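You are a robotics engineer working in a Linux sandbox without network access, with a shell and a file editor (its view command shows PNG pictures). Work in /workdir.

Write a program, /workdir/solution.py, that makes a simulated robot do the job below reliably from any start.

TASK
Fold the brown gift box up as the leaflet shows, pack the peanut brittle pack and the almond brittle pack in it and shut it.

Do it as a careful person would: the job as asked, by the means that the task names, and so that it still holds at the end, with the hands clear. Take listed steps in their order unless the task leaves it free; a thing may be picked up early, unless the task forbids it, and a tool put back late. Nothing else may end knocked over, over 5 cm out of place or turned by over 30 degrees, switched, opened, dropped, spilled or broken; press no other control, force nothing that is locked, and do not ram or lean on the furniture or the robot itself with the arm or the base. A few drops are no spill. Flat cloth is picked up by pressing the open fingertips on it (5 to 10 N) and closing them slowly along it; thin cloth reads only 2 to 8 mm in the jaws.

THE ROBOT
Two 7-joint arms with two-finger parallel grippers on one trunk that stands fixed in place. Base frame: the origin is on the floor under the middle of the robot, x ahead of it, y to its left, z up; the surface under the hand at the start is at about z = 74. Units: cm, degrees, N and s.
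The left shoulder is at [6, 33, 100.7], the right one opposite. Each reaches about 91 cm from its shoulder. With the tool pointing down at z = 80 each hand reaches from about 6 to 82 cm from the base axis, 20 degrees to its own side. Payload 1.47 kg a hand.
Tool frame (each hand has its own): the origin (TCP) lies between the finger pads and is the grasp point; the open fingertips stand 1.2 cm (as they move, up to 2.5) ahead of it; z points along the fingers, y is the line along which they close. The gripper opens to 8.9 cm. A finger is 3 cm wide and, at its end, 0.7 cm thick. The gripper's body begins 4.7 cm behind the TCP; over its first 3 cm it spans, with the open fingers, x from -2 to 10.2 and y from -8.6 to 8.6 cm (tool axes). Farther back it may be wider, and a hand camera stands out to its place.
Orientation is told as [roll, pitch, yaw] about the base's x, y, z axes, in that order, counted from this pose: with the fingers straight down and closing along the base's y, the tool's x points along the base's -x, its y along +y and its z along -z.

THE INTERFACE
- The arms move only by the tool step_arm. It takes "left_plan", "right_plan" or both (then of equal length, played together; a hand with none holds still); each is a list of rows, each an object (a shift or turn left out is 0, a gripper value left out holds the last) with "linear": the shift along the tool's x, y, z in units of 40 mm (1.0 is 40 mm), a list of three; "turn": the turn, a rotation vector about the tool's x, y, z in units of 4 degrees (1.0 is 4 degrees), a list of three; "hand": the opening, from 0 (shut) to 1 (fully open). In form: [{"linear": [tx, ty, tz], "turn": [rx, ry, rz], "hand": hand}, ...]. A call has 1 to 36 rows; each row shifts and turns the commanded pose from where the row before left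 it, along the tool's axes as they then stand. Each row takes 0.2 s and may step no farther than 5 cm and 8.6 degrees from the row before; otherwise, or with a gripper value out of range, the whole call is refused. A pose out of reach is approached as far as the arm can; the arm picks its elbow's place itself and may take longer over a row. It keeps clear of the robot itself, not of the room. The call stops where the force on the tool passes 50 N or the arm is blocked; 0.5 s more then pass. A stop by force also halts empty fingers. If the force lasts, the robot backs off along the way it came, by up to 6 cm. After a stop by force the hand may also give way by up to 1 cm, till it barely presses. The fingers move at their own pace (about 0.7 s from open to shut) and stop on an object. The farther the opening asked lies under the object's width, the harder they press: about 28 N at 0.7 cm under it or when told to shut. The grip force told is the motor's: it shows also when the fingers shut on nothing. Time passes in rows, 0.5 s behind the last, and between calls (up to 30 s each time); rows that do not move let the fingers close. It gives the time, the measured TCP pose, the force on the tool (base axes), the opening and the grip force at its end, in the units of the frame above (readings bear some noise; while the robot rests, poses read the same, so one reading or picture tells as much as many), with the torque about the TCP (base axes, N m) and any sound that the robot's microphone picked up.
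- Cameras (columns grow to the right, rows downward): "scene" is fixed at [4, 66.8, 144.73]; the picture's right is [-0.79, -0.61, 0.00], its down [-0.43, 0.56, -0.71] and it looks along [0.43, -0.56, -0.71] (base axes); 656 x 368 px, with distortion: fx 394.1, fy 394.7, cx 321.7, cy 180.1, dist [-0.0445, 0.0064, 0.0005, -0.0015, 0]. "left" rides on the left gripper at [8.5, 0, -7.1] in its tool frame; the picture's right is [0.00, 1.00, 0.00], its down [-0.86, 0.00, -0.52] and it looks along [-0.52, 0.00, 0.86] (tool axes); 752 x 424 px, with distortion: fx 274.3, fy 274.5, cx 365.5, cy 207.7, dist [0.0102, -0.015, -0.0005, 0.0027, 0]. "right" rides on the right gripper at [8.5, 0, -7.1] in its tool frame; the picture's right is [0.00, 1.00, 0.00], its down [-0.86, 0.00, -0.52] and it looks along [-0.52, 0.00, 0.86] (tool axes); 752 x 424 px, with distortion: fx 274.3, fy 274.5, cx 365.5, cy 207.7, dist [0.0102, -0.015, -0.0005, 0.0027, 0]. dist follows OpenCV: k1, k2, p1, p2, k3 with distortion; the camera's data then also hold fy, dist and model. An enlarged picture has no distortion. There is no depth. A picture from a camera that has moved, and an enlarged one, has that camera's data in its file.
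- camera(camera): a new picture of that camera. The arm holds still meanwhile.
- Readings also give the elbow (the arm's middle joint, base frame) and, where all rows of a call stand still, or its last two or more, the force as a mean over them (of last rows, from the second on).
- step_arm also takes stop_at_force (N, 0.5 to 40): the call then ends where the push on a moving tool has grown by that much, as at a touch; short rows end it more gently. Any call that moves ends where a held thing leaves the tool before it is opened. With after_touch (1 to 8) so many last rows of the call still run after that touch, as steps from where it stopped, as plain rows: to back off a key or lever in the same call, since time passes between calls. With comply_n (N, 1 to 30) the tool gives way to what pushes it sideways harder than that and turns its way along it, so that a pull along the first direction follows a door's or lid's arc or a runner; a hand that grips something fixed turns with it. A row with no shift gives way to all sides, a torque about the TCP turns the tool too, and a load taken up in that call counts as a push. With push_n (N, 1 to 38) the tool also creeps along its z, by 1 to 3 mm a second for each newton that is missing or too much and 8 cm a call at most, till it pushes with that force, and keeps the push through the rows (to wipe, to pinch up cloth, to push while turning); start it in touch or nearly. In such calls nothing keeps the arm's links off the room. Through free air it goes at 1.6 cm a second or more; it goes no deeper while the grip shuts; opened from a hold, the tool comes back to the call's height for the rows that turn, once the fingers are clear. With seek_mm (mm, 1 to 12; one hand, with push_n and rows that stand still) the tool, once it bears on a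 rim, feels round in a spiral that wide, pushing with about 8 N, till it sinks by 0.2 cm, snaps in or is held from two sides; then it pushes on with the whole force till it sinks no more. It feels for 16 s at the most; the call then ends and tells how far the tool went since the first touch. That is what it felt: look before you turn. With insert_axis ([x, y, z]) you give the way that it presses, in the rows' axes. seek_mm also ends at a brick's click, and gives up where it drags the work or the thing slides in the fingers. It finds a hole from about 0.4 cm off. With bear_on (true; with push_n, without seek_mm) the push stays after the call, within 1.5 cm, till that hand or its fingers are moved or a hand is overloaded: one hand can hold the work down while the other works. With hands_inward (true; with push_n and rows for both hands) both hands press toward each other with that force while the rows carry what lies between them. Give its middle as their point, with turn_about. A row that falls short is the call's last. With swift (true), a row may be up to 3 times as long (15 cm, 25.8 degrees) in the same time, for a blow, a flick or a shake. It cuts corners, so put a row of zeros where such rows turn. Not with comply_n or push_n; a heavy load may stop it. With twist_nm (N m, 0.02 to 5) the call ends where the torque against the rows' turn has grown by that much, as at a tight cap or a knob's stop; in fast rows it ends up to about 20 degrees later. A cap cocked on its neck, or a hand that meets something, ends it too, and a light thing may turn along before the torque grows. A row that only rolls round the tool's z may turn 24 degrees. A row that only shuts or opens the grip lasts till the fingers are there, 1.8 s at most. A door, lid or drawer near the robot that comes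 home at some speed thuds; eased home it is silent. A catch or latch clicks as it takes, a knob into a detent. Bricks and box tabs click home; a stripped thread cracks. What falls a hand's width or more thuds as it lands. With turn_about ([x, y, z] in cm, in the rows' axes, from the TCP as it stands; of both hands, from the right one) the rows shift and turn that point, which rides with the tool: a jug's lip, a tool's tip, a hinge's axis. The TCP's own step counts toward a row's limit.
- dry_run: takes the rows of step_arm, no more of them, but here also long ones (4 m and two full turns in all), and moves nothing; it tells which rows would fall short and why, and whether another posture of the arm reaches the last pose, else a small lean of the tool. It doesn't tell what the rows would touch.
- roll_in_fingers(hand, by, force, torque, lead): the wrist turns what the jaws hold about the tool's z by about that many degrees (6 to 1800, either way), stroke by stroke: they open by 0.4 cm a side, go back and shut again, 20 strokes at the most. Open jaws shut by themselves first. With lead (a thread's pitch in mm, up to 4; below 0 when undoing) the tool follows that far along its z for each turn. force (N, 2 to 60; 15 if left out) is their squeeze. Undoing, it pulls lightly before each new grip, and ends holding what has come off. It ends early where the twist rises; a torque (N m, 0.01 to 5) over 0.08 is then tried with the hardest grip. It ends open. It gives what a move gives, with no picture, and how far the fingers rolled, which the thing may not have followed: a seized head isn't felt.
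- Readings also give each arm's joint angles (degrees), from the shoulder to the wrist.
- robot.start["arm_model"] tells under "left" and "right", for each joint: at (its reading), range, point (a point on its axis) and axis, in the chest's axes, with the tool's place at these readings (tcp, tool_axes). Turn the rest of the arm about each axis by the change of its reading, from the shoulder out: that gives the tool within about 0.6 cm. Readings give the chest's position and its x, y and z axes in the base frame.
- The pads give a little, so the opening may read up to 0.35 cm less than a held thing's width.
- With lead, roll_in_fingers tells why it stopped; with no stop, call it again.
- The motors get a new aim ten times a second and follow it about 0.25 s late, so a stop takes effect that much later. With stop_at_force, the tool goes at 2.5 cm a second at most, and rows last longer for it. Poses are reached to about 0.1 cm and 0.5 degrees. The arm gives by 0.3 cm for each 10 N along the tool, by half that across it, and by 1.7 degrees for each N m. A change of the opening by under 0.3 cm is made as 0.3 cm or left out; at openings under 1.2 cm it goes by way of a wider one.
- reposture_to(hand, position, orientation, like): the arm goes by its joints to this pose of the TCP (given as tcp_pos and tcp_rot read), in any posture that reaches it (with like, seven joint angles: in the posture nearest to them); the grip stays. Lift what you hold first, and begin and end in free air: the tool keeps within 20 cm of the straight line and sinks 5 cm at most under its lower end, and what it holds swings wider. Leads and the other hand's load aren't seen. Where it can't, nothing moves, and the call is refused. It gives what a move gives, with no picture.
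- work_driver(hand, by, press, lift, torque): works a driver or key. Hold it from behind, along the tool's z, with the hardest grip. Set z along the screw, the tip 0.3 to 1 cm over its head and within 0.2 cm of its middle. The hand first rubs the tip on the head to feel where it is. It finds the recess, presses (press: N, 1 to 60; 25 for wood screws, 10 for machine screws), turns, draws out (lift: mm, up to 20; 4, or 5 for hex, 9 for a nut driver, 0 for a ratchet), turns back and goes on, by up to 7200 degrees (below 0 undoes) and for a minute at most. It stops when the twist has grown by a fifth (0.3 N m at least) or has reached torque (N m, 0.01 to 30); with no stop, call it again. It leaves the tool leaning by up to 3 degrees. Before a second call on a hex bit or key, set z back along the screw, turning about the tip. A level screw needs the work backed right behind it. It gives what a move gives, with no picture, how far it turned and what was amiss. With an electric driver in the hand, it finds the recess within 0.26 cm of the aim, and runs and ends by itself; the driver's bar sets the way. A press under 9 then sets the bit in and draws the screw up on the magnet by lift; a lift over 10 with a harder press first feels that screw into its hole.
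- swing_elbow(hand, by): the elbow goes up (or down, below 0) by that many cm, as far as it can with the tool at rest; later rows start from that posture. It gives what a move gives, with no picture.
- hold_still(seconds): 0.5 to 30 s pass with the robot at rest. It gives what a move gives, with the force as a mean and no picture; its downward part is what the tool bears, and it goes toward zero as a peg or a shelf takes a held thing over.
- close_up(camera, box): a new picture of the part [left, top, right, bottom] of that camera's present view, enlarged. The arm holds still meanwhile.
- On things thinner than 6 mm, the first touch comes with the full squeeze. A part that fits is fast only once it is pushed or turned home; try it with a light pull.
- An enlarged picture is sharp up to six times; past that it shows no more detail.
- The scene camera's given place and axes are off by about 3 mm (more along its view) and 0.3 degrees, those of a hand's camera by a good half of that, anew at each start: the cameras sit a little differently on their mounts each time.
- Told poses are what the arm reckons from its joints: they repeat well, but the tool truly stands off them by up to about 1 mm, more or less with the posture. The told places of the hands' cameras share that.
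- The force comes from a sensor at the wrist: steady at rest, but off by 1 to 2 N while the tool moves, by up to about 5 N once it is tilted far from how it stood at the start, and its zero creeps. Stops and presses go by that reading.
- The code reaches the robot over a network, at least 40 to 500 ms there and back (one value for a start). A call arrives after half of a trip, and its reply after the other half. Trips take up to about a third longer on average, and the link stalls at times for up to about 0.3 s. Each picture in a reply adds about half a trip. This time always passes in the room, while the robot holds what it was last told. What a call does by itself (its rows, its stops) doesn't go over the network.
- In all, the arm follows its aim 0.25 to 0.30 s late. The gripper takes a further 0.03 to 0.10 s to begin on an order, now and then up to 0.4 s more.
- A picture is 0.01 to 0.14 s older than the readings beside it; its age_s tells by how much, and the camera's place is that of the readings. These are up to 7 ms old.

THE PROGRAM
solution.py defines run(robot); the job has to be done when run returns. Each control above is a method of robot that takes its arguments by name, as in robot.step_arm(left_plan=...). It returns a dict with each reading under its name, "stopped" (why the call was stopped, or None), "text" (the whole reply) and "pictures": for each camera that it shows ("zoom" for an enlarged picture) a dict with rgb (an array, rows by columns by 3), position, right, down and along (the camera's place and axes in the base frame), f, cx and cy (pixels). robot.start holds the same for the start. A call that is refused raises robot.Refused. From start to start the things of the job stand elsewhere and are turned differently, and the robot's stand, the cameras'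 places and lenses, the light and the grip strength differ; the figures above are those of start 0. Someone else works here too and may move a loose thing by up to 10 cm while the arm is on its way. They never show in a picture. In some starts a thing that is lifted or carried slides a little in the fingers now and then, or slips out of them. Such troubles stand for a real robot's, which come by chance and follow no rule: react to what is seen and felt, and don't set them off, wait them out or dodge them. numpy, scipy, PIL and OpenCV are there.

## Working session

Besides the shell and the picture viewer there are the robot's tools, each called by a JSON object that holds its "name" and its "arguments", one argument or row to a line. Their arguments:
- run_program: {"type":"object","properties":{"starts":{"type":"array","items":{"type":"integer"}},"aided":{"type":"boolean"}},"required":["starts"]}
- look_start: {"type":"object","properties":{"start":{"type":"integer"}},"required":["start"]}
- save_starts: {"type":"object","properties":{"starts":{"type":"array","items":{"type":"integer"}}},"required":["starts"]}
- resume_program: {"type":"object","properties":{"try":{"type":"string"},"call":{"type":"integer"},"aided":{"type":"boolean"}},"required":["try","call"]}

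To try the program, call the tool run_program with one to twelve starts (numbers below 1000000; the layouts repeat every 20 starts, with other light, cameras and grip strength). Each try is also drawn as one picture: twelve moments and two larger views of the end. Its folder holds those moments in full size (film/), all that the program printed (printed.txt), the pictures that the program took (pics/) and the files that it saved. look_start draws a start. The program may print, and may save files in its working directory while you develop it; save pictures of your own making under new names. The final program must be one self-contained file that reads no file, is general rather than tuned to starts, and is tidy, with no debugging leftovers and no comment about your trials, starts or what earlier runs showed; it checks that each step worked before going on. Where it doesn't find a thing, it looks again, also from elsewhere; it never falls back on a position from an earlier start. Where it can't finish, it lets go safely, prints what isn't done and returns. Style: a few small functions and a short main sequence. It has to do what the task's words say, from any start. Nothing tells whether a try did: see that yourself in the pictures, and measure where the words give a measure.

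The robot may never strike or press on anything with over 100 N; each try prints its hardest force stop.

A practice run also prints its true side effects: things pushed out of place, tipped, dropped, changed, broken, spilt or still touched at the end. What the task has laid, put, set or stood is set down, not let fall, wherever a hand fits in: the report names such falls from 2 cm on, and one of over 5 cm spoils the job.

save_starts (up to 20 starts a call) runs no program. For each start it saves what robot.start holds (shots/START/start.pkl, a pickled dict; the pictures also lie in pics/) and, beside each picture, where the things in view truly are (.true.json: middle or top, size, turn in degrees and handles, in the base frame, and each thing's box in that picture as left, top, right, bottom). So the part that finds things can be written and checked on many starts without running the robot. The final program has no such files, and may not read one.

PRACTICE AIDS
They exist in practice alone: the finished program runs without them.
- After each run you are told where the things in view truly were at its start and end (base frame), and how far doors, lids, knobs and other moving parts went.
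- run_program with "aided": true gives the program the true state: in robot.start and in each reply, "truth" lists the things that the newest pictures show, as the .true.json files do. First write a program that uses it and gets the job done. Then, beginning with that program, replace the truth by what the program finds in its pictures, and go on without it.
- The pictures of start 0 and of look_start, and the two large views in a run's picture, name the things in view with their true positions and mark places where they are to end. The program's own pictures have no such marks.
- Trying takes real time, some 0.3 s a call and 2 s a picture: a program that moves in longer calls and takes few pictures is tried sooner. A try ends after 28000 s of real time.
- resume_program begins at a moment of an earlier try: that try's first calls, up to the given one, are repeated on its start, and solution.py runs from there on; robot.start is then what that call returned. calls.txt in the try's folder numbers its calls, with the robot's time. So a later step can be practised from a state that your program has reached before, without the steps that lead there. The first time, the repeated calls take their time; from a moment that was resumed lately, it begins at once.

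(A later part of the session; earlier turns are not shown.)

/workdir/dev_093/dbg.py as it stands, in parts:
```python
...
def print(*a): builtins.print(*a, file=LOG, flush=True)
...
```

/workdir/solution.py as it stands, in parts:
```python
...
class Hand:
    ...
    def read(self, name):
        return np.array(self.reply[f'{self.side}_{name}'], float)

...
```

{"name": "run_program", "arguments": {
  "starts": [1000,2143,3276,4302,5447,6588,7610,8733,9857,10999]
}}

```text
start 1000: the program ran to its end; ended at 1055 s after 649 calls; force stops 0; side effects: none; picture: runs/094_start1000/film.png
truly, at the start (base frame, cm): brown gift box middle [40.0, 13.7, 74.1], turned 7.0 degrees; peanut brittle pack middle [53.2, -29.4, 75.7], turned 146.0 degrees; brown gift box inside top [39.9, 13.8, 74.3], turned 7.0 degrees; almond brittle pack middle [45.4, -24.2, 75.7], turned 146.0 degrees; brittle board middle [49.3, -26.8, 74.4], turned 146.0 degrees; brown gift box right side middle [50.8, 15.1, 74.1], turned to 0.0 degrees (shut 90.0, open 0.0); brown gift box front wall middle [41.2, 3.8, 74.1], turned to -0.0 degrees (shut 90.0, open 0.0); brown gift box right front ear middle [52.1, 5.0, 74.1], turned to -0.0 degrees (shut 90.0, open 0.0); brown gift box wall top middle [41.6, 1.3, 74.1], turned to -0.0 degrees (shut 90.0, open 0.0); brown gift box inner wall middle [41.9, -1.3, 74.1], turned to 0.0 degrees (shut 90.0, open 0.0); brown gift box back wall middle [38.7, 23.5, 74.1], turned to -0.0 degrees (shut 90.0, open 0.0); brown gift box right back ear middle [49.5, 24.8, 74.1], turned to 0.0 degrees (shut 90.0, open 0.0); brown gift box left side middle [29.1, 12.3, 74.1], turned to 0.0 degrees (shut 90.0, open 0.0); brown gift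 box left front ear middle [30.5, 2.2, 74.1], turned to -0.0 degrees (shut 90.0, open 0.0); brown gift box left back ear middle [27.9, 22.1, 74.1], turned to 0.0 degrees (shut 90.0, open 0.0); brown gift box lid middle [37.5, 32.8, 74.1], turned to 0.0 degrees (shut 90.0, open 0.0)
truly, at the end (base frame, cm): brown gift box middle [46.0, 11.5, 74.1], turned -1.0 degrees; brown gift box inside top [46.0, 11.7, 74.3], turned -1.0 degrees; brown gift box left lid wing middle [38.0, 11.9, 76.9], turned to 96.1 degrees (shut 90.0, open 0.0); brown gift box left side middle [37.3, 11.6, 76.4], turned to 89.1 degrees (shut 90.0, open 0.0); brown gift box lid middle [46.0, 12.1, 78.6], turned to 91.7 degrees (shut 90.0, open 0.0); brown gift box wall top middle [45.9, 4.1, 78.7], turned to 88.6 degrees (shut 90.0, open 0.0); brown gift box left back ear middle [40.0, 18.9, 76.4], turned to 89.4 degrees (shut 90.0, open 0.0); brown gift box lid flap middle [45.9, 4.9, 76.7], turned to 88.1 degrees (shut 90.0, open 0.0); brown gift box inner wall middle [45.9, 4.5, 76.5], turned to 90.5 degrees (shut 90.0, open 0.0); brown gift box front wall middle [45.9, 3.8, 76.4], turned to 89.3 degrees (shut 90.0, open 0.0); brown gift box back wall middle [46.1, 19.2, 76.4], turned to 88.7 degrees (shut 90.0, open 0.0); brown gift box right lid wing middle [54.0, 11.7, 76.9], turned to 96.2 degrees (shut 90.0, open 0.0); brittle board middle [49.3, -26.8, 74.4], turned 146.0 degrees; brown gift box right side middle [54.7, 11.4, 76.4], turned to 89.1 degrees (shut 90.0, open 0.0)
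truly, parts that move: brown gift box right side turns from 90 (shut) to 0 (open) degrees: 0 at the start, 0 to 146.5 on the way, 89.1 at the end; brown gift box front wall turns from 90 (shut) to 0 (open) degrees: -0 at the start, -0 to 90.5 on the way, 89.3 at the end; brown gift box right front ear turns from 90 (shut) to 0 (open) degrees: -0 at the start, -27.9 to 155.7 on the way, 89.6 at the end; brown gift box wall top turns from 90 (shut) to 0 (open) degrees: -0 at the start, -0 to 98.1 on the way, 88.6 at the end; brown gift box inner wall turns from 90 (shut) to 0 (open) degrees: 0 at the start, 0 to 109.1 on the way, 90.5 at the end; brown gift box back wall turns from 90 (shut) to 0 (open) degrees: -0 at the start, -0 to 90.6 on the way, 88.7 at the end; brown gift box right back ear turns from 90 (shut) to 0 (open) degrees: 0 at the start, -27.9 to 159.9 on the way, 89.5 at the end; brown gift box left side turns from 90 (shut) to 0 (open) degrees: 0 at the start, 0 to 143.5 on the way, 89.1 at the end
The box is folded, packed and shut.

start 2143: the program ran to its end; ended at 1150 s after 708 calls; force stops 0; side effects: none; picture: runs/094_start2143/film.png
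truly, at the start (base frame, cm): brown gift box middle [39.5, 5.2, 74.1], turned -113.0 degrees; peanut brittle pack middle [40.6, -27.1, 75.7], turned -55.0 degrees; brown gift box inside top [39.7, 5.1, 74.3], turned -113.0 degrees; almond brittle pack middle [45.9, -34.8, 75.7], turned -55.0 degrees; brown gift box left side middle [43.9, 15.2, 74.1], turned to 0.0 degrees (shut 90.0, open 0.0); brown gift box left back ear middle [52.9, 11.3, 74.1], turned to 0.0 degrees (shut 90.0, open 0.0); brown gift box back wall middle [48.7, 1.3, 74.1], turned to -0.0 degrees (shut 90.0, open 0.0); brown gift box left front ear middle [34.5, 19.2, 74.1], turned to -0.0 degrees (shut 90.0, open 0.0); brown gift box front wall middle [30.4, 9.1, 74.1], turned to -0.0 degrees (shut 90.0, open 0.0); brown gift box left lid wing middle [61.5, 6.5, 74.1], turned to 0.0 degrees (shut 90.0, open 0.0); brown gift box wall top middle [28.0, 10.1, 74.1], turned to -0.0 degrees (shut 90.0, open 0.0); brown gift box lid middle [57.3, -2.5, 74.1], turned to -0.0 degrees (shut 90.0, open 0.0); brown gift box right side middle [35.2, -4.8, 74.1], turned to 0.0 degrees (shut 90.0, open 0.0); brown gift box inner wall middle [25.7, 11.2, 74.1], turned to -0.0 degrees (shut 90.0, open 0.0); brown gift box right back ear middle [44.3, -8.7, 74.1], turned to 0.0 degrees (shut 90.0, open 0.0); brown gift box right front ear middle [25.9, -0.8, 74.1], turned to -0.0 degrees (shut 90.0, open 0.0)
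truly, at the end (base frame, cm): brown gift box middle [46.4, 11.9, 74.1], turned 0.0 degrees; brown gift box inside top [46.4, 12.1, 74.3], turned 0.0 degrees; brown gift box left lid wing middle [38.3, 12.4, 76.9], turned to 95.3 degrees (shut 90.0, open 0.0); brown gift box left side middle [37.7, 11.9, 76.4], turned to 89.3 degrees (shut 90.0, open 0.0); brown gift box lid middle [46.4, 12.6, 78.6], turned to 93.3 degrees (shut 90.0, open 0.0); brown gift box wall top middle [46.3, 4.5, 78.7], turned to 88.8 degrees (shut 90.0, open 0.0); brown gift box left back ear middle [40.3, 19.2, 76.4], turned to 90.8 degrees (shut 90.0, open 0.0); brown gift box lid flap middle [46.3, 5.4, 76.7], turned to 86.3 degrees (shut 90.0, open 0.0); brown gift box inner wall middle [46.3, 4.9, 76.5], turned to 90.3 degrees (shut 90.0, open 0.0); brown gift box front wall middle [46.3, 4.2, 76.4], turned to 89.3 degrees (shut 90.0, open 0.0); brown gift box back wall middle [46.4, 19.7, 76.4], turned to 87.4 degrees (shut 90.0, open 0.0); brittle board middle [43.3, -31.0, 74.4], turned -55.0 degrees; brown gift box right lid wing middle [54.4, 12.3, 76.9], turned to 95.3 degrees (shut 90.0, open 0.0); brown gift box right side middle [55.0, 11.9, 76.4], turned to 89.3 degrees (shut 90.0, open 0.0)
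truly, parts that move: brown gift box left side turns from 90 (shut) to 0 (open) degrees: 0 at the start, 0 to 143.8 on the way, 89.3 at the end; brown gift box left back ear turns from 90 (shut) to 0 (open) degrees: 0 at the start, -21.7 to 161.3 on the way, 90.8 at the end; brown gift box back wall turns from 90 (shut) to 0 (open) degrees: -0 at the start, -0 to 90.6 on the way, 87.4 at the end; brown gift box left front ear turns from 90 (shut) to 0 (open) degrees: -0 at the start, -21.8 to 157.9 on the way, 89.6 at the end; brown gift box front wall turns from 90 (shut) to 0 (open) degrees: -0 at the start, -0 to 90.6 on the way, 89.3 at the end; brown gift box left lid wing turns from 90 (shut) to 0 (open) degrees: 0 at the start, 0 to 162.1 on the way, 95.3 at the end; brown gift box wall top turns from 90 (shut) to 0 (open) degrees: -0 at the start, -0 to 98.1 on the way, 88.8 at the end; brown gift box lid turns from 90 (shut) to 0 (open) degrees: -0 at the start, -0 to 105.9 on the way, 93.3 at the end
The box is folded, packed and shut.

start 3276: the program ran to its end; ended at 1144 s after 674 calls; force stops 0; side effects: none; picture: runs/094_start3276/film.png
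truly, at the start (base frame, cm): brown gift box middle [55.2, 2.7, 74.1], turned 24.0 degrees; peanut brittle pack middle [50.2, -23.7, 75.7], turned -123.0 degrees; brown gift box inside top [55.1, 2.8, 74.3], turned 24.0 degrees; almond brittle pack middle [45.1, -31.6, 75.7], turned -123.0 degrees; brittle board middle [47.6, -27.7, 74.4], turned -123.0 degrees; brown gift box left back ear middle [41.2, 7.3, 74.1], turned to 0.0 degrees (shut 90.0, open 0.0); brown gift box left lid wing middle [38.1, 16.6, 74.1], turned to 0.0 degrees (shut 90.0, open 0.0); brown gift box left side middle [45.2, -1.8, 74.1], turned to 0.0 degrees (shut 90.0, open 0.0); brown gift box back wall middle [51.1, 11.8, 74.1], turned to -0.0 degrees (shut 90.0, open 0.0); brown gift box lid middle [47.3, 20.3, 74.1], turned to 0.0 degrees (shut 90.0, open 0.0); brown gift box left front ear middle [49.4, -11.0, 74.1], turned to -0.0 degrees (shut 90.0, open 0.0); brown gift box lid flap middle [43.6, 28.5, 74.1], turned to 0.0 degrees (shut 90.0, open 0.0); brown gift box right back ear middle [61.1, 16.1, 74.1], turned to 0.0 degrees (shut 90.0, open 0.0); brown gift box front wall middle [59.2, -6.4, 74.1], turned to -0.0 degrees (shut 90.0, open 0.0); brown gift box right lid wing middle [56.2, 24.6, 74.1], turned to 0.0 degrees (shut 90.0, open 0.0); brown gift box right side middle [65.1, 7.1, 74.1], turned to 0.0 degrees (shut 90.0, open 0.0)
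truly, at the end (base frame, cm): brown gift box middle [45.9, 12.0, 74.1], turned 0.0 degrees; brown gift box inside top [45.9, 12.2, 74.3], turned 0.0 degrees; brown gift box left lid wing middle [37.8, 12.4, 76.8], turned to 94.9 degrees (shut 90.0, open 0.0); brown gift box left side middle [37.2, 12.0, 76.4], turned to 89.2 degrees (shut 90.0, open 0.0); brown gift box lid middle [45.9, 12.6, 78.5], turned to 92.2 degrees (shut 90.0, open 0.0); brown gift box wall top middle [45.8, 4.7, 78.7], turned to 89.3 degrees (shut 90.0, open 0.0); brown gift box left back ear middle [39.7, 19.4, 76.4], turned to 89.5 degrees (shut 90.0, open 0.0); brown gift box lid flap middle [45.8, 5.4, 76.6], turned to 87.7 degrees (shut 90.0, open 0.0); brown gift box inner wall middle [45.8, 5.0, 76.4], turned to 89.8 degrees (shut 90.0, open 0.0); brown gift box front wall middle [45.8, 4.3, 76.4], turned to 89.3 degrees (shut 90.0, open 0.0); brown gift box back wall middle [45.9, 19.7, 76.4], turned to 88.8 degrees (shut 90.0, open 0.0); brittle board middle [47.6, -27.6, 74.4], turned -123.0 degrees; brown gift box right lid wing middle [53.9, 12.3, 76.8], turned to 96.6 degrees (shut 90.0, open 0.0); brown gift box right side middle [54.5, 12.0, 76.4], turned to 89.2 degrees (shut 90.0, open 0.0)
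truly, parts that move: brown gift box left back ear turns from 90 (shut) to 0 (open) degrees: 0 at the start, -27.8 to 159.4 on the way, 89.5 at the end; brown gift box left lid wing turns from 90 (shut) to 0 (open) degrees: 0 at the start, 0 to 161.1 on the way, 94.9 at the end; brown gift box left side turns from 90 (shut) to 0 (open) degrees: 0 at the start, 0 to 146 on the way, 89.2 at the end; brown gift box back wall turns from 90 (shut) to 0 (open) degrees: -0 at the start, -0 to 90.7 on the way, 88.8 at the end; brown gift box lid turns from 90 (shut) to 0 (open) degrees: 0 at the start, 0 to 104.9 on the way, 92.2 at the end; brown gift box left front ear turns from 90 (shut) to 0 (open) degrees: -0 at the start, -27.8 to 155.9 on the way, 89.6 at the end; brown gift box lid flap turns from 90 (shut) to 0 (open) degrees: 0 at the start, 0 to 106.1 on the way, 87.7 at the end; brown gift box right back ear turns from 90 (shut) to 0 (open) degrees: 0 at the start, -27.9 to 160.7 on the way, 90 at the end
The box is folded, packed and shut.

start 4302: the program ran to its end; ended at 1132 s after 685 calls; force stops 0; side effects: none; picture: runs/094_start4302/film.png
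truly, at the start (base frame, cm): brown gift box middle [47.8, 15.3, 74.1], turned -89.0 degrees; peanut brittle pack middle [45.5, -17.6, 75.7], turned 26.0 degrees; brown gift box inside top [48.0, 15.3, 74.3], turned -89.0 degrees; almond brittle pack middle [53.9, -13.4, 75.7], turned 26.0 degrees; brown gift box front wall middle [37.9, 15.1, 74.1], turned to -0.0 degrees (shut 90.0, open 0.0); brown gift box wall top middle [35.3, 15.1, 74.1], turned to -0.0 degrees (shut 90.0, open 0.0); brown gift box right side middle [48.0, 4.4, 74.1], turned to 0.0 degrees (shut 90.0, open 0.0); brown gift box inner wall middle [32.8, 15.0, 74.1], turned to 0.0 degrees (shut 90.0, open 0.0); brown gift box right front ear middle [37.9, 4.2, 74.1], turned to -0.0 degrees (shut 90.0, open 0.0); brown gift box left side middle [47.6, 26.2, 74.1], turned to 0.0 degrees (shut 90.0, open 0.0); brown gift box left front ear middle [37.5, 26.0, 74.1], turned to -0.0 degrees (shut 90.0, open 0.0); brown gift box back wall middle [57.8, 15.5, 74.1], turned to -0.0 degrees (shut 90.0, open 0.0); brown gift box right back ear middle [57.9, 4.6, 74.1], turned to 0.0 degrees (shut 90.0, open 0.0); brown gift box left back ear middle [57.5, 26.4, 74.1], turned to 0.0 degrees (shut 90.0, open 0.0); brittle board middle [49.7, -15.5, 74.4], turned 26.0 degrees; brown gift box lid middle [67.2, 15.6, 74.1], turned to 0.0 degrees (shut 90.0, open 0.0)
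truly, at the end (base frame, cm): brown gift box middle [46.0, 11.2, 74.1], turned 0.0 degrees; brown gift box inside top [46.0, 11.4, 74.3], turned 0.0 degrees; brown gift box left lid wing middle [37.9, 11.6, 76.9], turned to 94.0 degrees (shut 90.0, open 0.0); brown gift box left side middle [37.3, 11.2, 76.4], turned to 89.1 degrees (shut 90.0, open 0.0); brown gift box lid middle [46.0, 11.9, 78.6], turned to 92.2 degrees (shut 90.0, open 0.0); brown gift box wall top middle [46.0, 3.9, 78.7], turned to 89.2 degrees (shut 90.0, open 0.0); brown gift box left back ear middle [39.8, 18.5, 76.4], turned to 90.6 degrees (shut 90.0, open 0.0); brown gift box lid flap middle [46.0, 4.7, 76.7], turned to 87.5 degrees (shut 90.0, open 0.0); brown gift box inner wall middle [46.0, 4.3, 76.4], turned to 89.9 degrees (shut 90.0, open 0.0); brown gift box front wall middle [46.0, 3.6, 76.4], turned to 89.3 degrees (shut 90.0, open 0.0); brown gift box back wall middle [46.0, 19.0, 76.4], turned to 88.2 degrees (shut 90.0, open 0.0); brown gift box right lid wing middle [54.0, 11.6, 76.9], turned to 95.2 degrees (shut 90.0, open 0.0); brown gift box right side middle [54.6, 11.2, 76.4], turned to 89.2 degrees (shut 90.0, open 0.0); brittle board middle [49.7, -15.5, 74.4], turned 26.0 degrees
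truly, parts that move: brown gift box front wall turns from 90 (shut) to 0 (open) degrees: -0 at the start, -0 to 90.6 on the way, 89.3 at the end; brown gift box wall top turns from 90 (shut) to 0 (open) degrees: -0 at the start, -0 to 98.1 on the way, 89.2 at the end; brown gift box right side turns from 90 (shut) to 0 (open) degrees: 0 at the start, 0 to 146.5 on the way, 89.2 at the end; brown gift box inner wall turns from 90 (shut) to 0 (open) degrees: 0 at the start, 0 to 109.5 on the way, 89.9 at the end; brown gift box right front ear turns from 90 (shut) to 0 (open) degrees: -0 at the start, -27.9 to 156.8 on the way, 89.6 at the end; brown gift box left side turns from 90 (shut) to 0 (open) degrees: 0 at the start, 0 to 141.5 on the way, 89.1 at the end; brown gift box left front ear turns from 90 (shut) to 0 (open) degrees: -0 at the start, -14.9 to 157 on the way, 89.6 at the end; brown gift box back wall turns from 90 (shut) to 0 (open) degrees: -0 at the start, -0 to 90.7 on the way, 88.2 at the end
The box is folded, packed and shut.

start 5447: the program ran to its end; ended at 1102 s after 671 calls; force stops 0; side effects: none; picture: runs/094_start5447/film.png
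truly, at the start (base frame, cm): brown gift box middle [47.9, 19.4, 74.1], turned -59.0 degrees; peanut brittle pack middle [55.4, -26.0, 75.7], turned 130.0 degrees; brown gift box inside top [48.1, 19.4, 74.3], turned -59.0 degrees; almond brittle pack middle [49.3, -18.8, 75.7], turned 130.0 degrees; brown gift box front wall middle [39.4, 14.3, 74.1], turned to -0.0 degrees (shut 90.0, open 0.0); brown gift box wall top middle [37.1, 13.0, 74.1], turned to -0.0 degrees (shut 90.0, open 0.0); brown gift box inner wall middle [35.0, 11.7, 74.1], turned to 0.0 degrees (shut 90.0, open 0.0); brown gift box left front ear middle [33.6, 23.6, 74.1], turned to -0.0 degrees (shut 90.0, open 0.0); brown gift box left side middle [42.4, 28.8, 74.1], turned to 0.0 degrees (shut 90.0, open 0.0); brittle board middle [52.4, -22.4, 74.4], turned 130.0 degrees; brown gift box right front ear middle [44.7, 4.8, 74.1], turned to -0.0 degrees (shut 90.0, open 0.0); brown gift box right side middle [53.5, 10.0, 74.1], turned to 0.0 degrees (shut 90.0, open 0.0); brown gift box back wall middle [56.5, 24.4, 74.1], turned to -0.0 degrees (shut 90.0, open 0.0); brown gift box left back ear middle [50.9, 33.8, 74.1], turned to 0.0 degrees (shut 90.0, open 0.0); brown gift box right back ear middle [62.0, 15.0, 74.1], turned to 0.0 degrees (shut 90.0, open 0.0); brown gift box lid middle [64.5, 29.2, 74.1], turned to 0.0 degrees (shut 90.0, open 0.0)
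truly, at the end (base frame, cm): brown gift box middle [46.3, 11.8, 74.1], turned 0.0 degrees; brown gift box inside top [46.3, 12.0, 74.3], turned 0.0 degrees; brown gift box left side middle [37.6, 11.8, 76.4], turned to 89.1 degrees (shut 90.0, open 0.0); brown gift box lid middle [46.3, 12.4, 78.6], turned to 91.8 degrees (shut 90.0, open 0.0); brown gift box wall top middle [46.3, 4.5, 78.7], turned to 88.2 degrees (shut 90.0, open 0.0); brown gift box left back ear middle [40.2, 19.2, 76.4], turned to 89.4 degrees (shut 90.0, open 0.0); brown gift box lid flap middle [46.3, 5.2, 76.7], turned to 88.0 degrees (shut 90.0, open 0.0); brown gift box inner wall middle [46.3, 4.8, 76.5], turned to 90.9 degrees (shut 90.0, open 0.0); brown gift box front wall middle [46.3, 4.1, 76.4], turned to 89.3 degrees (shut 90.0, open 0.0); brown gift box back wall middle [46.3, 19.5, 76.4], turned to 88.5 degrees (shut 90.0, open 0.0); brown gift box right lid wing middle [54.3, 12.2, 76.9], turned to 96.3 degrees (shut 90.0, open 0.0); brown gift box right side middle [55.0, 11.8, 76.4], turned to 89.5 degrees (shut 90.0, open 0.0); brittle board middle [52.4, -22.4, 74.4], turned 130.0 degrees
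truly, parts that move: brown gift box front wall turns from 90 (shut) to 0 (open) degrees: -0 at the start, -0 to 90.5 on the way, 89.3 at the end; brown gift box wall top turns from 90 (shut) to 0 (open) degrees: -0 at the start, -0 to 98.1 on the way, 88.2 at the end; brown gift box inner wall turns from 90 (shut) to 0 (open) degrees: 0 at the start, 0 to 109.3 on the way, 90.9 at the end; brown gift box left front ear turns from 90 (shut) to 0 (open) degrees: -0 at the start, -27.3 to 157.4 on the way, 89.6 at the end; brown gift box left side turns from 90 (shut) to 0 (open) degrees: 0 at the start, 0 to 145.8 on the way, 89.1 at the end; brown gift box right front ear turns from 90 (shut) to 0 (open) degrees: -0 at the start, -34.2 to 156.2 on the way, 89.6 at the end; brown gift box right side turns from 90 (shut) to 0 (open) degrees: 0 at the start, 0 to 148.1 on the way, 89.5 at the end; brown gift box back wall turns from 90 (shut) to 0 (open) degrees: -0 at the start, -0 to 90.6 on the way, 88.5 at the end
The box is folded, packed and shut.

start 6588: the program ran to its end; ended at 1269 s after 710 calls; force stops 0; side effects: none; picture: runs/094_start6588/film.png
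truly, at the start (base frame, cm): brown gift box middle [49.3, 11.6, 74.1], turned -121.0 degrees; peanut brittle pack middle [41.2, -21.4, 75.7], turned 79.0 degrees; brown gift box inside top [49.4, 11.5, 74.3], turned -121.0 degrees; almond brittle pack middle [42.9, -12.1, 75.7], turned 79.0 degrees; brown gift box front wall middle [40.8, 16.8, 74.1], turned to -0.0 degrees (shut 90.0, open 0.0); brittle board middle [42.0, -16.8, 74.4], turned 79.0 degrees; brown gift box wall top middle [38.6, 18.1, 74.1], turned to -0.0 degrees (shut 90.0, open 0.0); brown gift box inner wall middle [36.4, 19.4, 74.1], turned to 0.0 degrees (shut 90.0, open 0.0); brown gift box right front ear middle [34.9, 7.6, 74.1], turned to -0.0 degrees (shut 90.0, open 0.0); brown gift box left front ear middle [46.2, 26.2, 74.1], turned to -0.0 degrees (shut 90.0, open 0.0); brown gift box right side middle [43.6, 2.3, 74.1], turned to 0.0 degrees (shut 90.0, open 0.0); brown gift box left side middle [54.9, 21.0, 74.1], turned to 0.0 degrees (shut 90.0, open 0.0); brown gift box back wall middle [57.8, 6.5, 74.1], turned to -0.0 degrees (shut 90.0, open 0.0); brown gift box right back ear middle [52.1, -2.8, 74.1], turned to 0.0 degrees (shut 90.0, open 0.0); brown gift box left back ear middle [63.4, 15.8, 74.1], turned to 0.0 degrees (shut 90.0, open 0.0); brown gift box right lid wing middle [60.9, -7.0, 74.1], turned to 0.0 degrees (shut 90.0, open 0.0)
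truly, at the end (base frame, cm): brown gift box middle [46.1, 11.6, 74.1], turned 0.0 degrees; brown gift box inside top [46.1, 11.8, 74.3], turned 0.0 degrees; brown gift box left lid wing middle [38.1, 12.0, 76.9], turned to 95.8 degrees (shut 90.0, open 0.0); brown gift box left side middle [37.4, 11.6, 76.4], turned to 89.2 degrees (shut 90.0, open 0.0); brown gift box lid middle [46.1, 12.3, 78.6], turned to 92.9 degrees (shut 90.0, open 0.0); brown gift box wall top middle [46.1, 4.2, 78.7], turned to 90.2 degrees (shut 90.0, open 0.0); brown gift box left back ear middle [40.0, 18.9, 76.4], turned to 90.8 degrees (shut 90.0, open 0.0); brown gift box lid flap middle [46.1, 5.1, 76.8], turned to 86.6 degrees (shut 90.0, open 0.0); brown gift box inner wall middle [46.1, 4.6, 76.4], turned to 88.9 degrees (shut 90.0, open 0.0); brown gift box front wall middle [46.1, 3.9, 76.4], turned to 89.3 degrees (shut 90.0, open 0.0); brown gift box back wall middle [46.1, 19.3, 76.4], turned to 87.4 degrees (shut 90.0, open 0.0); brown gift box right lid wing middle [54.2, 12.0, 76.9], turned to 95.7 degrees (shut 90.0, open 0.0); brown gift box right side middle [54.8, 11.6, 76.4], turned to 89.2 degrees (shut 90.0, open 0.0); brittle board middle [42.0, -16.8, 74.4], turned 79.0 degrees
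truly, parts that move: brown gift box front wall turns from 90 (shut) to 0 (open) degrees: -0 at the start, -0 to 90.6 on the way, 89.3 at the end; brown gift box wall top turns from 90 (shut) to 0 (open) degrees: -0 at the start, -0 to 98.2 on the way, 90.2 at the end; brown gift box inner wall turns from 90 (shut) to 0 (open) degrees: 0 at the start, 0 to 108.4 on the way, 88.9 at the end; brown gift box right front ear turns from 90 (shut) to 0 (open) degrees: -0 at the start, -27.9 to 157 on the way, 89.6 at the end; brown gift box left front ear turns from 90 (shut) to 0 (open) degrees: -0 at the start, -28.5 to 156.7 on the way, 89.6 at the end; brown gift box right side turns from 90 (shut) to 0 (open) degrees: 0 at the start, 0 to 146.4 on the way, 89.2 at the end; brown gift box left side turns from 90 (shut) to 0 (open) degrees: 0 at the start, 0 to 146.7 on the way, 89.2 at the end; brown gift box back wall turns from 90 (shut) to 0 (open) degrees: -0 at the start, -0 to 90.6 on the way, 87.4 at the end
The box is folded, packed and shut.

start 7610: the program ran to its end; ended at 1149 s after 701 calls; force stops 0; side effects: none; picture: runs/094_start7610/film.png
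truly, at the start (base frame, cm): brown gift box middle [46.4, 16.8, 74.1], turned -144.0 degrees; peanut brittle pack middle [46.9, -26.1, 75.7], turned -92.0 degrees; brown gift box inside top [46.5, 16.7, 74.3], turned -144.0 degrees; almond brittle pack middle [46.6, -35.5, 75.7], turned -92.0 degrees; brittle board middle [46.7, -30.8, 74.4], turned -92.0 degrees; brown gift box front wall middle [40.6, 24.8, 74.1], turned to -0.0 degrees (shut 90.0, open 0.0); brown gift box wall top middle [39.1, 26.9, 74.1], turned to -0.0 degrees (shut 90.0, open 0.0); brown gift box right side middle [37.6, 10.4, 74.1], turned to 0.0 degrees (shut 90.0, open 0.0); brown gift box right front ear middle [31.6, 18.6, 74.1], turned to -0.0 degrees (shut 90.0, open 0.0); brown gift box inner wall middle [37.6, 29.0, 74.1], turned to 0.0 degrees (shut 90.0, open 0.0); brown gift box right lid wing middle [49.9, -4.9, 74.1], turned to 0.0 degrees (shut 90.0, open 0.0); brown gift box left side middle [55.3, 23.2, 74.1], turned to 0.0 degrees (shut 90.0, open 0.0); brown gift box left front ear middle [49.3, 31.4, 74.1], turned to -0.0 degrees (shut 90.0, open 0.0); brown gift box back wall middle [52.2, 8.8, 74.1], turned to -0.0 degrees (shut 90.0, open 0.0); brown gift box right back ear middle [43.4, 2.4, 74.1], turned to 0.0 degrees (shut 90.0, open 0.0); brown gift box left back ear middle [61.0, 15.2, 74.1], turned to 0.0 degrees (shut 90.0, open 0.0)
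truly, at the end (base frame, cm): brown gift box middle [46.1, 10.8, 74.1], turned 0.0 degrees; brown gift box inside top [46.1, 11.0, 74.3], turned 0.0 degrees; brown gift box left lid wing middle [38.1, 11.2, 76.9], turned to 94.7 degrees (shut 90.0, open 0.0); brown gift box left side middle [37.5, 10.8, 76.4], turned to 89.1 degrees (shut 90.0, open 0.0); brown gift box lid middle [46.1, 11.4, 78.6], turned to 91.8 degrees (shut 90.0, open 0.0); brown gift box wall top middle [46.1, 3.5, 78.7], turned to 88.0 degrees (shut 90.0, open 0.0); brown gift box left back ear middle [40.0, 18.2, 76.4], turned to 89.4 degrees (shut 90.0, open 0.0); brown gift box lid flap middle [46.1, 4.2, 76.7], turned to 88.0 degrees (shut 90.0, open 0.0); brown gift box inner wall middle [46.1, 3.8, 76.5], turned to 91.1 degrees (shut 90.0, open 0.0); brown gift box front wall middle [46.1, 3.1, 76.4], turned to 89.3 degrees (shut 90.0, open 0.0); brown gift box back wall middle [46.2, 18.5, 76.4], turned to 88.5 degrees (shut 90.0, open 0.0); brittle board middle [46.7, -30.9, 74.4], turned -92.0 degrees; brown gift box right lid wing middle [54.2, 11.1, 76.9], turned to 95.9 degrees (shut 90.0, open 0.0); brown gift box right side middle [54.8, 10.8, 76.4], turned to 89.1 degrees (shut 90.0, open 0.0)
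truly, parts that move: brown gift box front wall turns from 90 (shut) to 0 (open) degrees: -0 at the start, -0 to 90.6 on the way, 89.3 at the end; brown gift box wall top turns from 90 (shut) to 0 (open) degrees: -0 at the start, -0 to 98.1 on the way, 88 at the end; brown gift box right side turns from 90 (shut) to 0 (open) degrees: 0 at the start, 0 to 146.5 on the way, 89.1 at the end; brown gift box right front ear turns from 90 (shut) to 0 (open) degrees: -0 at the start, -27.9 to 155.9 on the way, 89.6 at the end; brown gift box inner wall turns from 90 (shut) to 0 (open) degrees: 0 at the start, 0 to 108.7 on the way, 91.1 at the end; brown gift box right lid wing turns from 90 (shut) to 0 (open) degrees: 0 at the start, 0 to 164.5 on the way, 95.9 at the end; brown gift box left side turns from 90 (shut) to 0 (open) degrees: 0 at the start, 0 to 142 on the way, 89.1 at the end; brown gift box left front ear turns from 90 (shut) to 0 (open) degrees: -0 at the start, -16.9 to 156.9 on the way, 89.6 at the end
The box is folded, packed and shut.

start 8733: the program ran to its end; ended at 1110 s after 687 calls; force stops 0; side effects: none; picture: runs/094_start8733/film.png
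truly, at the start (base frame, cm): brown gift box middle [36.4, 10.3, 74.1], turned -61.0 degrees; peanut brittle pack middle [40.6, -23.6, 75.7], turned 89.0 degrees; brown gift box inside top [36.6, 10.4, 74.3], turned -61.0 degrees; almond brittle pack middle [40.7, -14.2, 75.7], turned 89.0 degrees; brown gift box back wall middle [45.1, 15.2, 74.1], turned to -0.0 degrees (shut 90.0, open 0.0); brown gift box left back ear middle [39.7, 24.6, 74.1], turned to 0.0 degrees (shut 90.0, open 0.0); brown gift box lid middle [53.3, 19.8, 74.1], turned to 0.0 degrees (shut 90.0, open 0.0); brittle board middle [40.7, -18.9, 74.4], turned 89.0 degrees; brown gift box right back ear middle [50.4, 5.6, 74.1], turned to 0.0 degrees (shut 90.0, open 0.0); brown gift box left side middle [31.1, 19.8, 74.1], turned to 0.0 degrees (shut 90.0, open 0.0); brown gift box right side middle [41.8, 0.8, 74.1], turned to 0.0 degrees (shut 90.0, open 0.0); brown gift box left lid wing middle [48.6, 28.5, 74.1], turned to 0.0 degrees (shut 90.0, open 0.0); brown gift box right lid wing middle [58.4, 11.3, 74.1], turned to 0.0 degrees (shut 90.0, open 0.0); brown gift box front wall middle [27.8, 5.4, 74.1], turned to -0.0 degrees (shut 90.0, open 0.0); brown gift box lid flap middle [61.0, 24.2, 74.1], turned to 0.0 degrees (shut 90.0, open 0.0); brown gift box wall top middle [25.5, 4.1, 74.1], turned to -0.0 degrees (shut 90.0, open 0.0)
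truly, at the end (base frame, cm): brown gift box middle [46.1, 11.8, 74.1], turned 0.0 degrees; brown gift box inside top [46.1, 12.0, 74.3], turned 0.0 degrees; brown gift box left lid wing middle [38.1, 12.2, 76.6], turned to 96.0 degrees (shut 90.0, open 0.0); brown gift box left side middle [37.4, 11.8, 76.4], turned to 89.5 degrees (shut 90.0, open 0.0); brown gift box wall top middle [46.1, 4.4, 78.7], turned to 89.7 degrees (shut 90.0, open 0.0); brown gift box lid middle [46.1, 12.4, 78.3], turned to 94.1 degrees (shut 90.0, open 0.0); brown gift box left back ear middle [40.0, 19.1, 76.4], turned to 90.5 degrees (shut 90.0, open 0.0); brown gift box inner wall middle [46.1, 4.8, 76.4], turned to 89.4 degrees (shut 90.0, open 0.0); brown gift box lid flap middle [46.1, 5.2, 76.2], turned to 85.8 degrees (shut 90.0, open 0.0); brown gift box front wall middle [46.1, 4.1, 76.4], turned to 89.3 degrees (shut 90.0, open 0.0); brown gift box back wall middle [46.1, 19.5, 76.4], turned to 88.3 degrees (shut 90.0, open 0.0); brown gift box right lid wing middle [54.1, 12.2, 76.6], turned to 95.6 degrees (shut 90.0, open 0.0); brittle board middle [40.7, -18.9, 74.4], turned 89.0 degrees; brown gift box right side middle [54.8, 11.8, 76.4], turned to 89.5 degrees (shut 90.0, open 0.0)
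truly, parts that move: brown gift box back wall turns from 90 (shut) to 0 (open) degrees: -0 at the start, -0 to 90.7 on the way, 88.3 at the end; brown gift box left back ear turns from 90 (shut) to 0 (open) degrees: 0 at the start, -28.9 to 162.1 on the way, 90.5 at the end; brown gift box lid turns from 90 (shut) to 0 (open) degrees: 0 at the start, 0 to 108.1 on the way, 94.1 at the end; brown gift box right back ear turns from 90 (shut) to 0 (open) degrees: 0 at the start, -27.9 to 160.7 on the way, 89.5 at the end; brown gift box left side turns from 90 (shut) to 0 (open) degrees: 0 at the start, 0 to 146.8 on the way, 89.5 at the end; brown gift box right side turns from 90 (shut) to 0 (open) degrees: 0 at the start, 0 to 146.6 on the way, 89.5 at the end; brown gift box left lid wing turns from 90 (shut) to 0 (open) degrees: 0 at the start, 0 to 164.2 on the way, 96 at the end; brown gift box right lid wing turns from 90 (shut) to 0 (open) degrees: 0 at the start, 0 to 163.5 on the way, 95.6 at the end
The box is folded, packed and shut.

start 9857: the program ran to its end; ended at 1076 s after 643 calls; force stops 0; side effects: none; picture: runs/094_start9857/film.png
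truly, at the start (base frame, cm): brown gift box middle [50.4, 13.6, 74.1], turned 10.0 degrees; peanut brittle pack middle [44.5, -17.8, 75.7], turned -105.0 degrees; brown gift box inside top [50.3, 13.8, 74.3], turned 10.0 degrees; almond brittle pack middle [42.0, -26.9, 75.7], turned -105.0 degrees; brown gift box back wall middle [48.6, 23.4, 74.1], turned to -0.0 degrees (shut 90.0, open 0.0); brown gift box left back ear middle [37.9, 21.3, 74.1], turned to 0.0 degrees (shut 90.0, open 0.0); brown gift box left side middle [39.6, 11.6, 74.1], turned to 0.0 degrees (shut 90.0, open 0.0); brown gift box right back ear middle [59.3, 25.3, 74.1], turned to 0.0 degrees (shut 90.0, open 0.0); brown gift box right side middle [61.1, 15.6, 74.1], turned to 0.0 degrees (shut 90.0, open 0.0); brown gift box lid middle [46.8, 32.6, 74.1], turned to 0.0 degrees (shut 90.0, open 0.0); brown gift box front wall middle [52.2, 3.8, 74.1], turned to -0.0 degrees (shut 90.0, open 0.0); brown gift box left lid wing middle [37.0, 31.1, 74.1], turned to 0.0 degrees (shut 90.0, open 0.0); brown gift box left front ear middle [41.5, 1.6, 74.1], turned to -0.0 degrees (shut 90.0, open 0.0); brown gift box wall top middle [52.6, 1.3, 74.1], turned to -0.0 degrees (shut 90.0, open 0.0); brown gift box right lid wing middle [56.5, 34.7, 74.1], turned to 0.0 degrees (shut 90.0, open 0.0); brown gift box right front ear middle [62.9, 5.6, 74.1], turned to -0.0 degrees (shut 90.0, open 0.0)
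truly, at the end (base frame, cm): brown gift box middle [46.2, 10.6, 74.1], turned 0.0 degrees; brown gift box inside top [46.2, 10.8, 74.3], turned 0.0 degrees; brown gift box left lid wing middle [38.2, 11.1, 76.9], turned to 95.5 degrees (shut 90.0, open 0.0); brown gift box left side middle [37.5, 10.7, 76.4], turned to 89.2 degrees (shut 90.0, open 0.0); brown gift box lid middle [46.2, 11.3, 78.6], turned to 93.1 degrees (shut 90.0, open 0.0); brown gift box wall top middle [46.2, 3.3, 78.7], turned to 88.3 degrees (shut 90.0, open 0.0); brown gift box lid flap middle [46.2, 4.1, 76.7], turned to 86.5 degrees (shut 90.0, open 0.0); brown gift box inner wall middle [46.2, 3.7, 76.5], turned to 90.8 degrees (shut 90.0, open 0.0); brown gift box front wall middle [46.2, 3.0, 76.4], turned to 89.3 degrees (shut 90.0, open 0.0); brown gift box back wall middle [46.3, 18.4, 76.4], turned to 87.3 degrees (shut 90.0, open 0.0); brittle board middle [43.2, -22.3, 74.4], turned -105.0 degrees; brown gift box right lid wing middle [54.2, 11.0, 76.9], turned to 96.6 degrees (shut 90.0, open 0.0); brown gift box right side middle [54.9, 10.6, 76.4], turned to 89.2 degrees (shut 90.0, open 0.0)
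truly, parts that move: brown gift box back wall turns from 90 (shut) to 0 (open) degrees: -0 at the start, -0 to 90.6 on the way, 87.3 at the end; brown gift box left back ear turns from 90 (shut) to 0 (open) degrees: 0 at the start, -21.5 to 161 on the way, 90.6 at the end; brown gift box left side turns from 90 (shut) to 0 (open) degrees: 0 at the start, 0 to 143.7 on the way, 89.2 at the end; brown gift box right back ear turns from 90 (shut) to 0 (open) degrees: 0 at the start, -27.9 to 159.4 on the way, 90.6 at the end; brown gift box right side turns from 90 (shut) to 0 (open) degrees: 0 at the start, 0 to 146.5 on the way, 89.2 at the end; brown gift box lid turns from 90 (shut) to 0 (open) degrees: 0 at the start, 0 to 106.2 on the way, 93.1 at the end; brown gift box front wall turns from 90 (shut) to 0 (open) degrees: -0 at the start, -0 to 90.6 on the way, 89.3 at the end; brown gift box left lid wing turns from 90 (shut) to 0 (open) degrees: 0 at the start, 0 to 162.4 on the way, 95.5 at the end
The box is folded, packed and shut.

start 10999: the program ran to its end; ended at 1229 s after 713 calls; force stops 0; side effects: none; picture: runs/094_start10999/film.png
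truly, at the start (base frame, cm): brown gift box middle [41.8, 10.1, 74.1], turned -113.0 degrees; peanut brittle pack middle [44.0, -24.9, 75.7], turned 41.0 degrees; brown gift box inside top [42.0, 10.0, 74.3], turned -113.0 degrees; almond brittle pack middle [51.1, -18.8, 75.7], turned 41.0 degrees; brittle board middle [47.6, -21.9, 74.4], turned 41.0 degrees; brown gift box left side middle [46.0, 20.2, 74.1], turned to 0.0 degrees (shut 90.0, open 0.0); brown gift box right back ear middle [46.7, -3.8, 74.1], turned to 0.0 degrees (shut 90.0, open 0.0); brown gift box back wall middle [51.0, 6.3, 74.1], turned to -0.0 degrees (shut 90.0, open 0.0); brown gift box left back ear middle [55.1, 16.3, 74.1], turned to 0.0 degrees (shut 90.0, open 0.0); brown gift box front wall middle [32.6, 13.9, 74.1], turned to -0.0 degrees (shut 90.0, open 0.0); brown gift box left front ear middle [36.6, 24.1, 74.1], turned to -0.0 degrees (shut 90.0, open 0.0); brown gift box right lid wing middle [56.1, -6.6, 74.1], turned to 0.0 degrees (shut 90.0, open 0.0); brown gift box wall top middle [30.3, 14.9, 74.1], turned to -0.0 degrees (shut 90.0, open 0.0); brown gift box right side middle [37.6, 0.0, 74.1], turned to 0.0 degrees (shut 90.0, open 0.0); brown gift box inner wall middle [27.9, 15.9, 74.1], turned to -0.0 degrees (shut 90.0, open 0.0); brown gift box right front ear middle [28.2, 4.0, 74.1], turned to -0.0 degrees (shut 90.0, open 0.0)
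truly, at the end (base frame, cm): brown gift box middle [46.3, 12.0, 74.1], turned 0.0 degrees; brown gift box inside top [46.3, 12.2, 74.3], turned 0.0 degrees; brown gift box left side middle [37.6, 12.0, 76.4], turned to 89.2 degrees (shut 90.0, open 0.0); brown gift box lid middle [46.3, 12.6, 78.6], turned to 91.9 degrees (shut 90.0, open 0.0); brown gift box wall top middle [46.3, 4.7, 78.7], turned to 88.9 degrees (shut 90.0, open 0.0); brown gift box left back ear middle [40.1, 19.3, 76.4], turned to 89.4 degrees (shut 90.0, open 0.0); brown gift box lid flap middle [46.3, 5.5, 76.7], turned to 87.9 degrees (shut 90.0, open 0.0); brown gift box inner wall middle [46.3, 5.1, 76.4], turned to 90.2 degrees (shut 90.0, open 0.0); brown gift box front wall middle [46.3, 4.3, 76.4], turned to 89.3 degrees (shut 90.0, open 0.0); brown gift box back wall middle [46.2, 19.7, 76.4], turned to 88.6 degrees (shut 90.0, open 0.0); brown gift box right lid wing middle [54.3, 12.4, 76.9], turned to 94.8 degrees (shut 90.0, open 0.0); brittle board middle [47.7, -21.7, 74.4], turned 41.0 degrees; brown gift box right side middle [55.0, 12.1, 76.4], turned to 89.2 degrees (shut 90.0, open 0.0)
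truly, parts that move: brown gift box left side turns from 90 (shut) to 0 (open) degrees: 0 at the start, 0 to 146.9 on the way, 89.2 at the end; brown gift box right back ear turns from 90 (shut) to 0 (open) degrees: 0 at the start, -27.9 to 159.9 on the way, 89.5 at the end; brown gift box back wall turns from 90 (shut) to 0 (open) degrees: -0 at the start, -0 to 90.6 on the way, 88.6 at the end; brown gift box left back ear turns from 90 (shut) to 0 (open) degrees: 0 at the start, -29.1 to 159.9 on the way, 89.4 at the end; brown gift box front wall turns from 90 (shut) to 0 (open) degrees: -0 at the start, -0 to 90.6 on the way, 89.3 at the end; brown gift box left front ear turns from 90 (shut) to 0 (open) degrees: -0 at the start, -29.1 to 156.9 on the way, 89.6 at the end; brown gift box right lid wing turns from 90 (shut) to 0 (open) degrees: 0 at the start, 0 to 163.1 on the way, 94.8 at the end; brown gift box wall top turns from 90 (shut) to 0 (open) degrees: -0 at the start, -0 to 98.2 on the way, 88.9 at the end
The box is folded, packed and shut.
```

```bash
cd /workdir; python3 - <<'E'
import glob, cv2, numpy as np, re
tiles=[]
for d in sorted(glob.glob('runs/094_*'), key=lambda s:int(s.split('start')[1])):
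    R=sorted(glob.glob(d+'/pics/*right*.png')+glob.glob(d+'/pics/*right*.jpg')); L=sorted(glob.glob(d+'/pics/*left*.png')+glob.glob(d+'/pics/*left*.jpg'))
    a=cv2.imread(R[-1])[40:340,200:560]; b=cv2.imread(L[-1])[0:300,200:560]
    t=cv2.resize(np.vstack([a,b]),(240,400)); cv2.putText(t,d.split('_')[1],(4,16),0,.5,(0,0,255),1); tiles.append(t)
    print(d, len(R), len(L), open(d+'/printed.txt').read().strip()[:60])
cv2.imwrite('dev/a.jpg', np.vstack([np.hstack(tiles[:5]),np.hstack(tiles[5:])]))
E
md5sum solution.py
```

```text
runs/094_start1000 8 35 The box is folded, packed and shut.
runs/094_start2143 8 38 The box is folded, packed and shut.
runs/094_start3276 8 37 The box is folded, packed and shut.
runs/094_start4302 9 37 The box is folded, packed and shut.
runs/094_start5447 8 37 The box is folded, packed and shut.
runs/094_start6588 9 38 The box is folded, packed and shut.
runs/094_start7610 8 38 The box is folded, packed and shut.
runs/094_start8733 9 37 The box is folded, packed and shut.
runs/094_start9857 8 35 The box is folded, packed and shut.
runs/094_start10999 10 39 The box is folded, packed and shut.
41bbd9a45945e4156890b3f0c013d1ed  solution.py
```

View /workdir/dev/a.jpg

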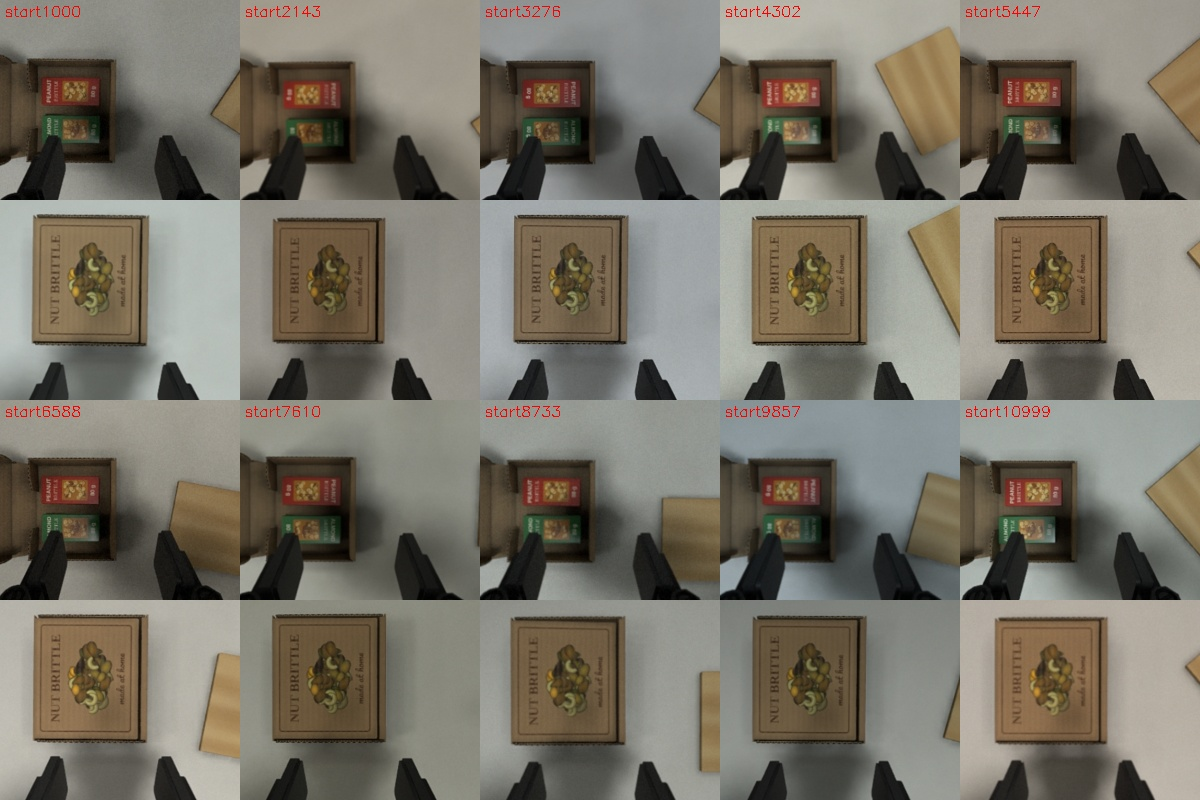

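```bash
cd /workdir && md5sum solution.py final_v1.py && wc -l solution.py && ls runs | tail -12 && ls runs/094_start10999 runs/094_start10999/pics && cat runs/094_start10999/printed.txt | tail -20
```

```text
41bbd9a45945e4156890b3f0c013d1ed  solution.py
41bbd9a45945e4156890b3f0c013d1ed  final_v1.py
959 solution.py
092_start214
093_start214
094_start1000
094_start10999
094_start2143
094_start3276
094_start4302
094_start5447
094_start6588
094_start7610
094_start8733
094_start9857
runs/094_start10999:
calls.txt
film
film.png
pics
printed.txt
solution.py

runs/094_start10999/pics:
000_left.json
000_left.png
000_right.json
000_right.png
000_scene.json
000_scene.png
006_left.json
006_left.png
026_left.json
026_left.png
047_left.json
047_left.png
068_left.json
068_left.png
086_left.json
086_left.png
090_left.json
090_left.png
093_left.json
093_left.png
099_left.json
099_left.png
101_left.json
101_left.png
111_left.json
111_left.png
148_left.json
148_left.png
151_left.json
151_left.png
185_left.json
185_left.png
189_left.json
189_left.png
210_left.json
210_left.png
247_right.json
247_right.png
334_left.json
334_left.png
336_left.json
336_left.png
344_left.json
344_left.png
396_left.json
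396_left.png
431_left.json
431_left.png
463_left.json
463_left.png
495_left.json
495_left.png
525_left.json
525_left.png
533_left.json
533_left.png
536_left.json
536_left.png
544_left.json
544_left.png
573_left.json
573_left.png
580_right.json
580_right.png
583_left.json
583_left.png
587_right.json
587_right.png
598_left.json
598_left.png
622_right.json
622_right.png
625_left.json
625_left.png
628_right.json
628_right.png
632_left.json
632_left.png
636_right.json
636_right.png
646_left.json
646_left.png
653_right.json
653_right.png
656_left.json
656_left.png
660_right.json
660_right.png
696_right.json
696_right.png
699_left.json
699_left.png
704_left.json
704_left.png
706_left.json
706_left.png
716_left.json
716_left.png
772_left.json
772_left.png
The box is folded, packed and shut.
```

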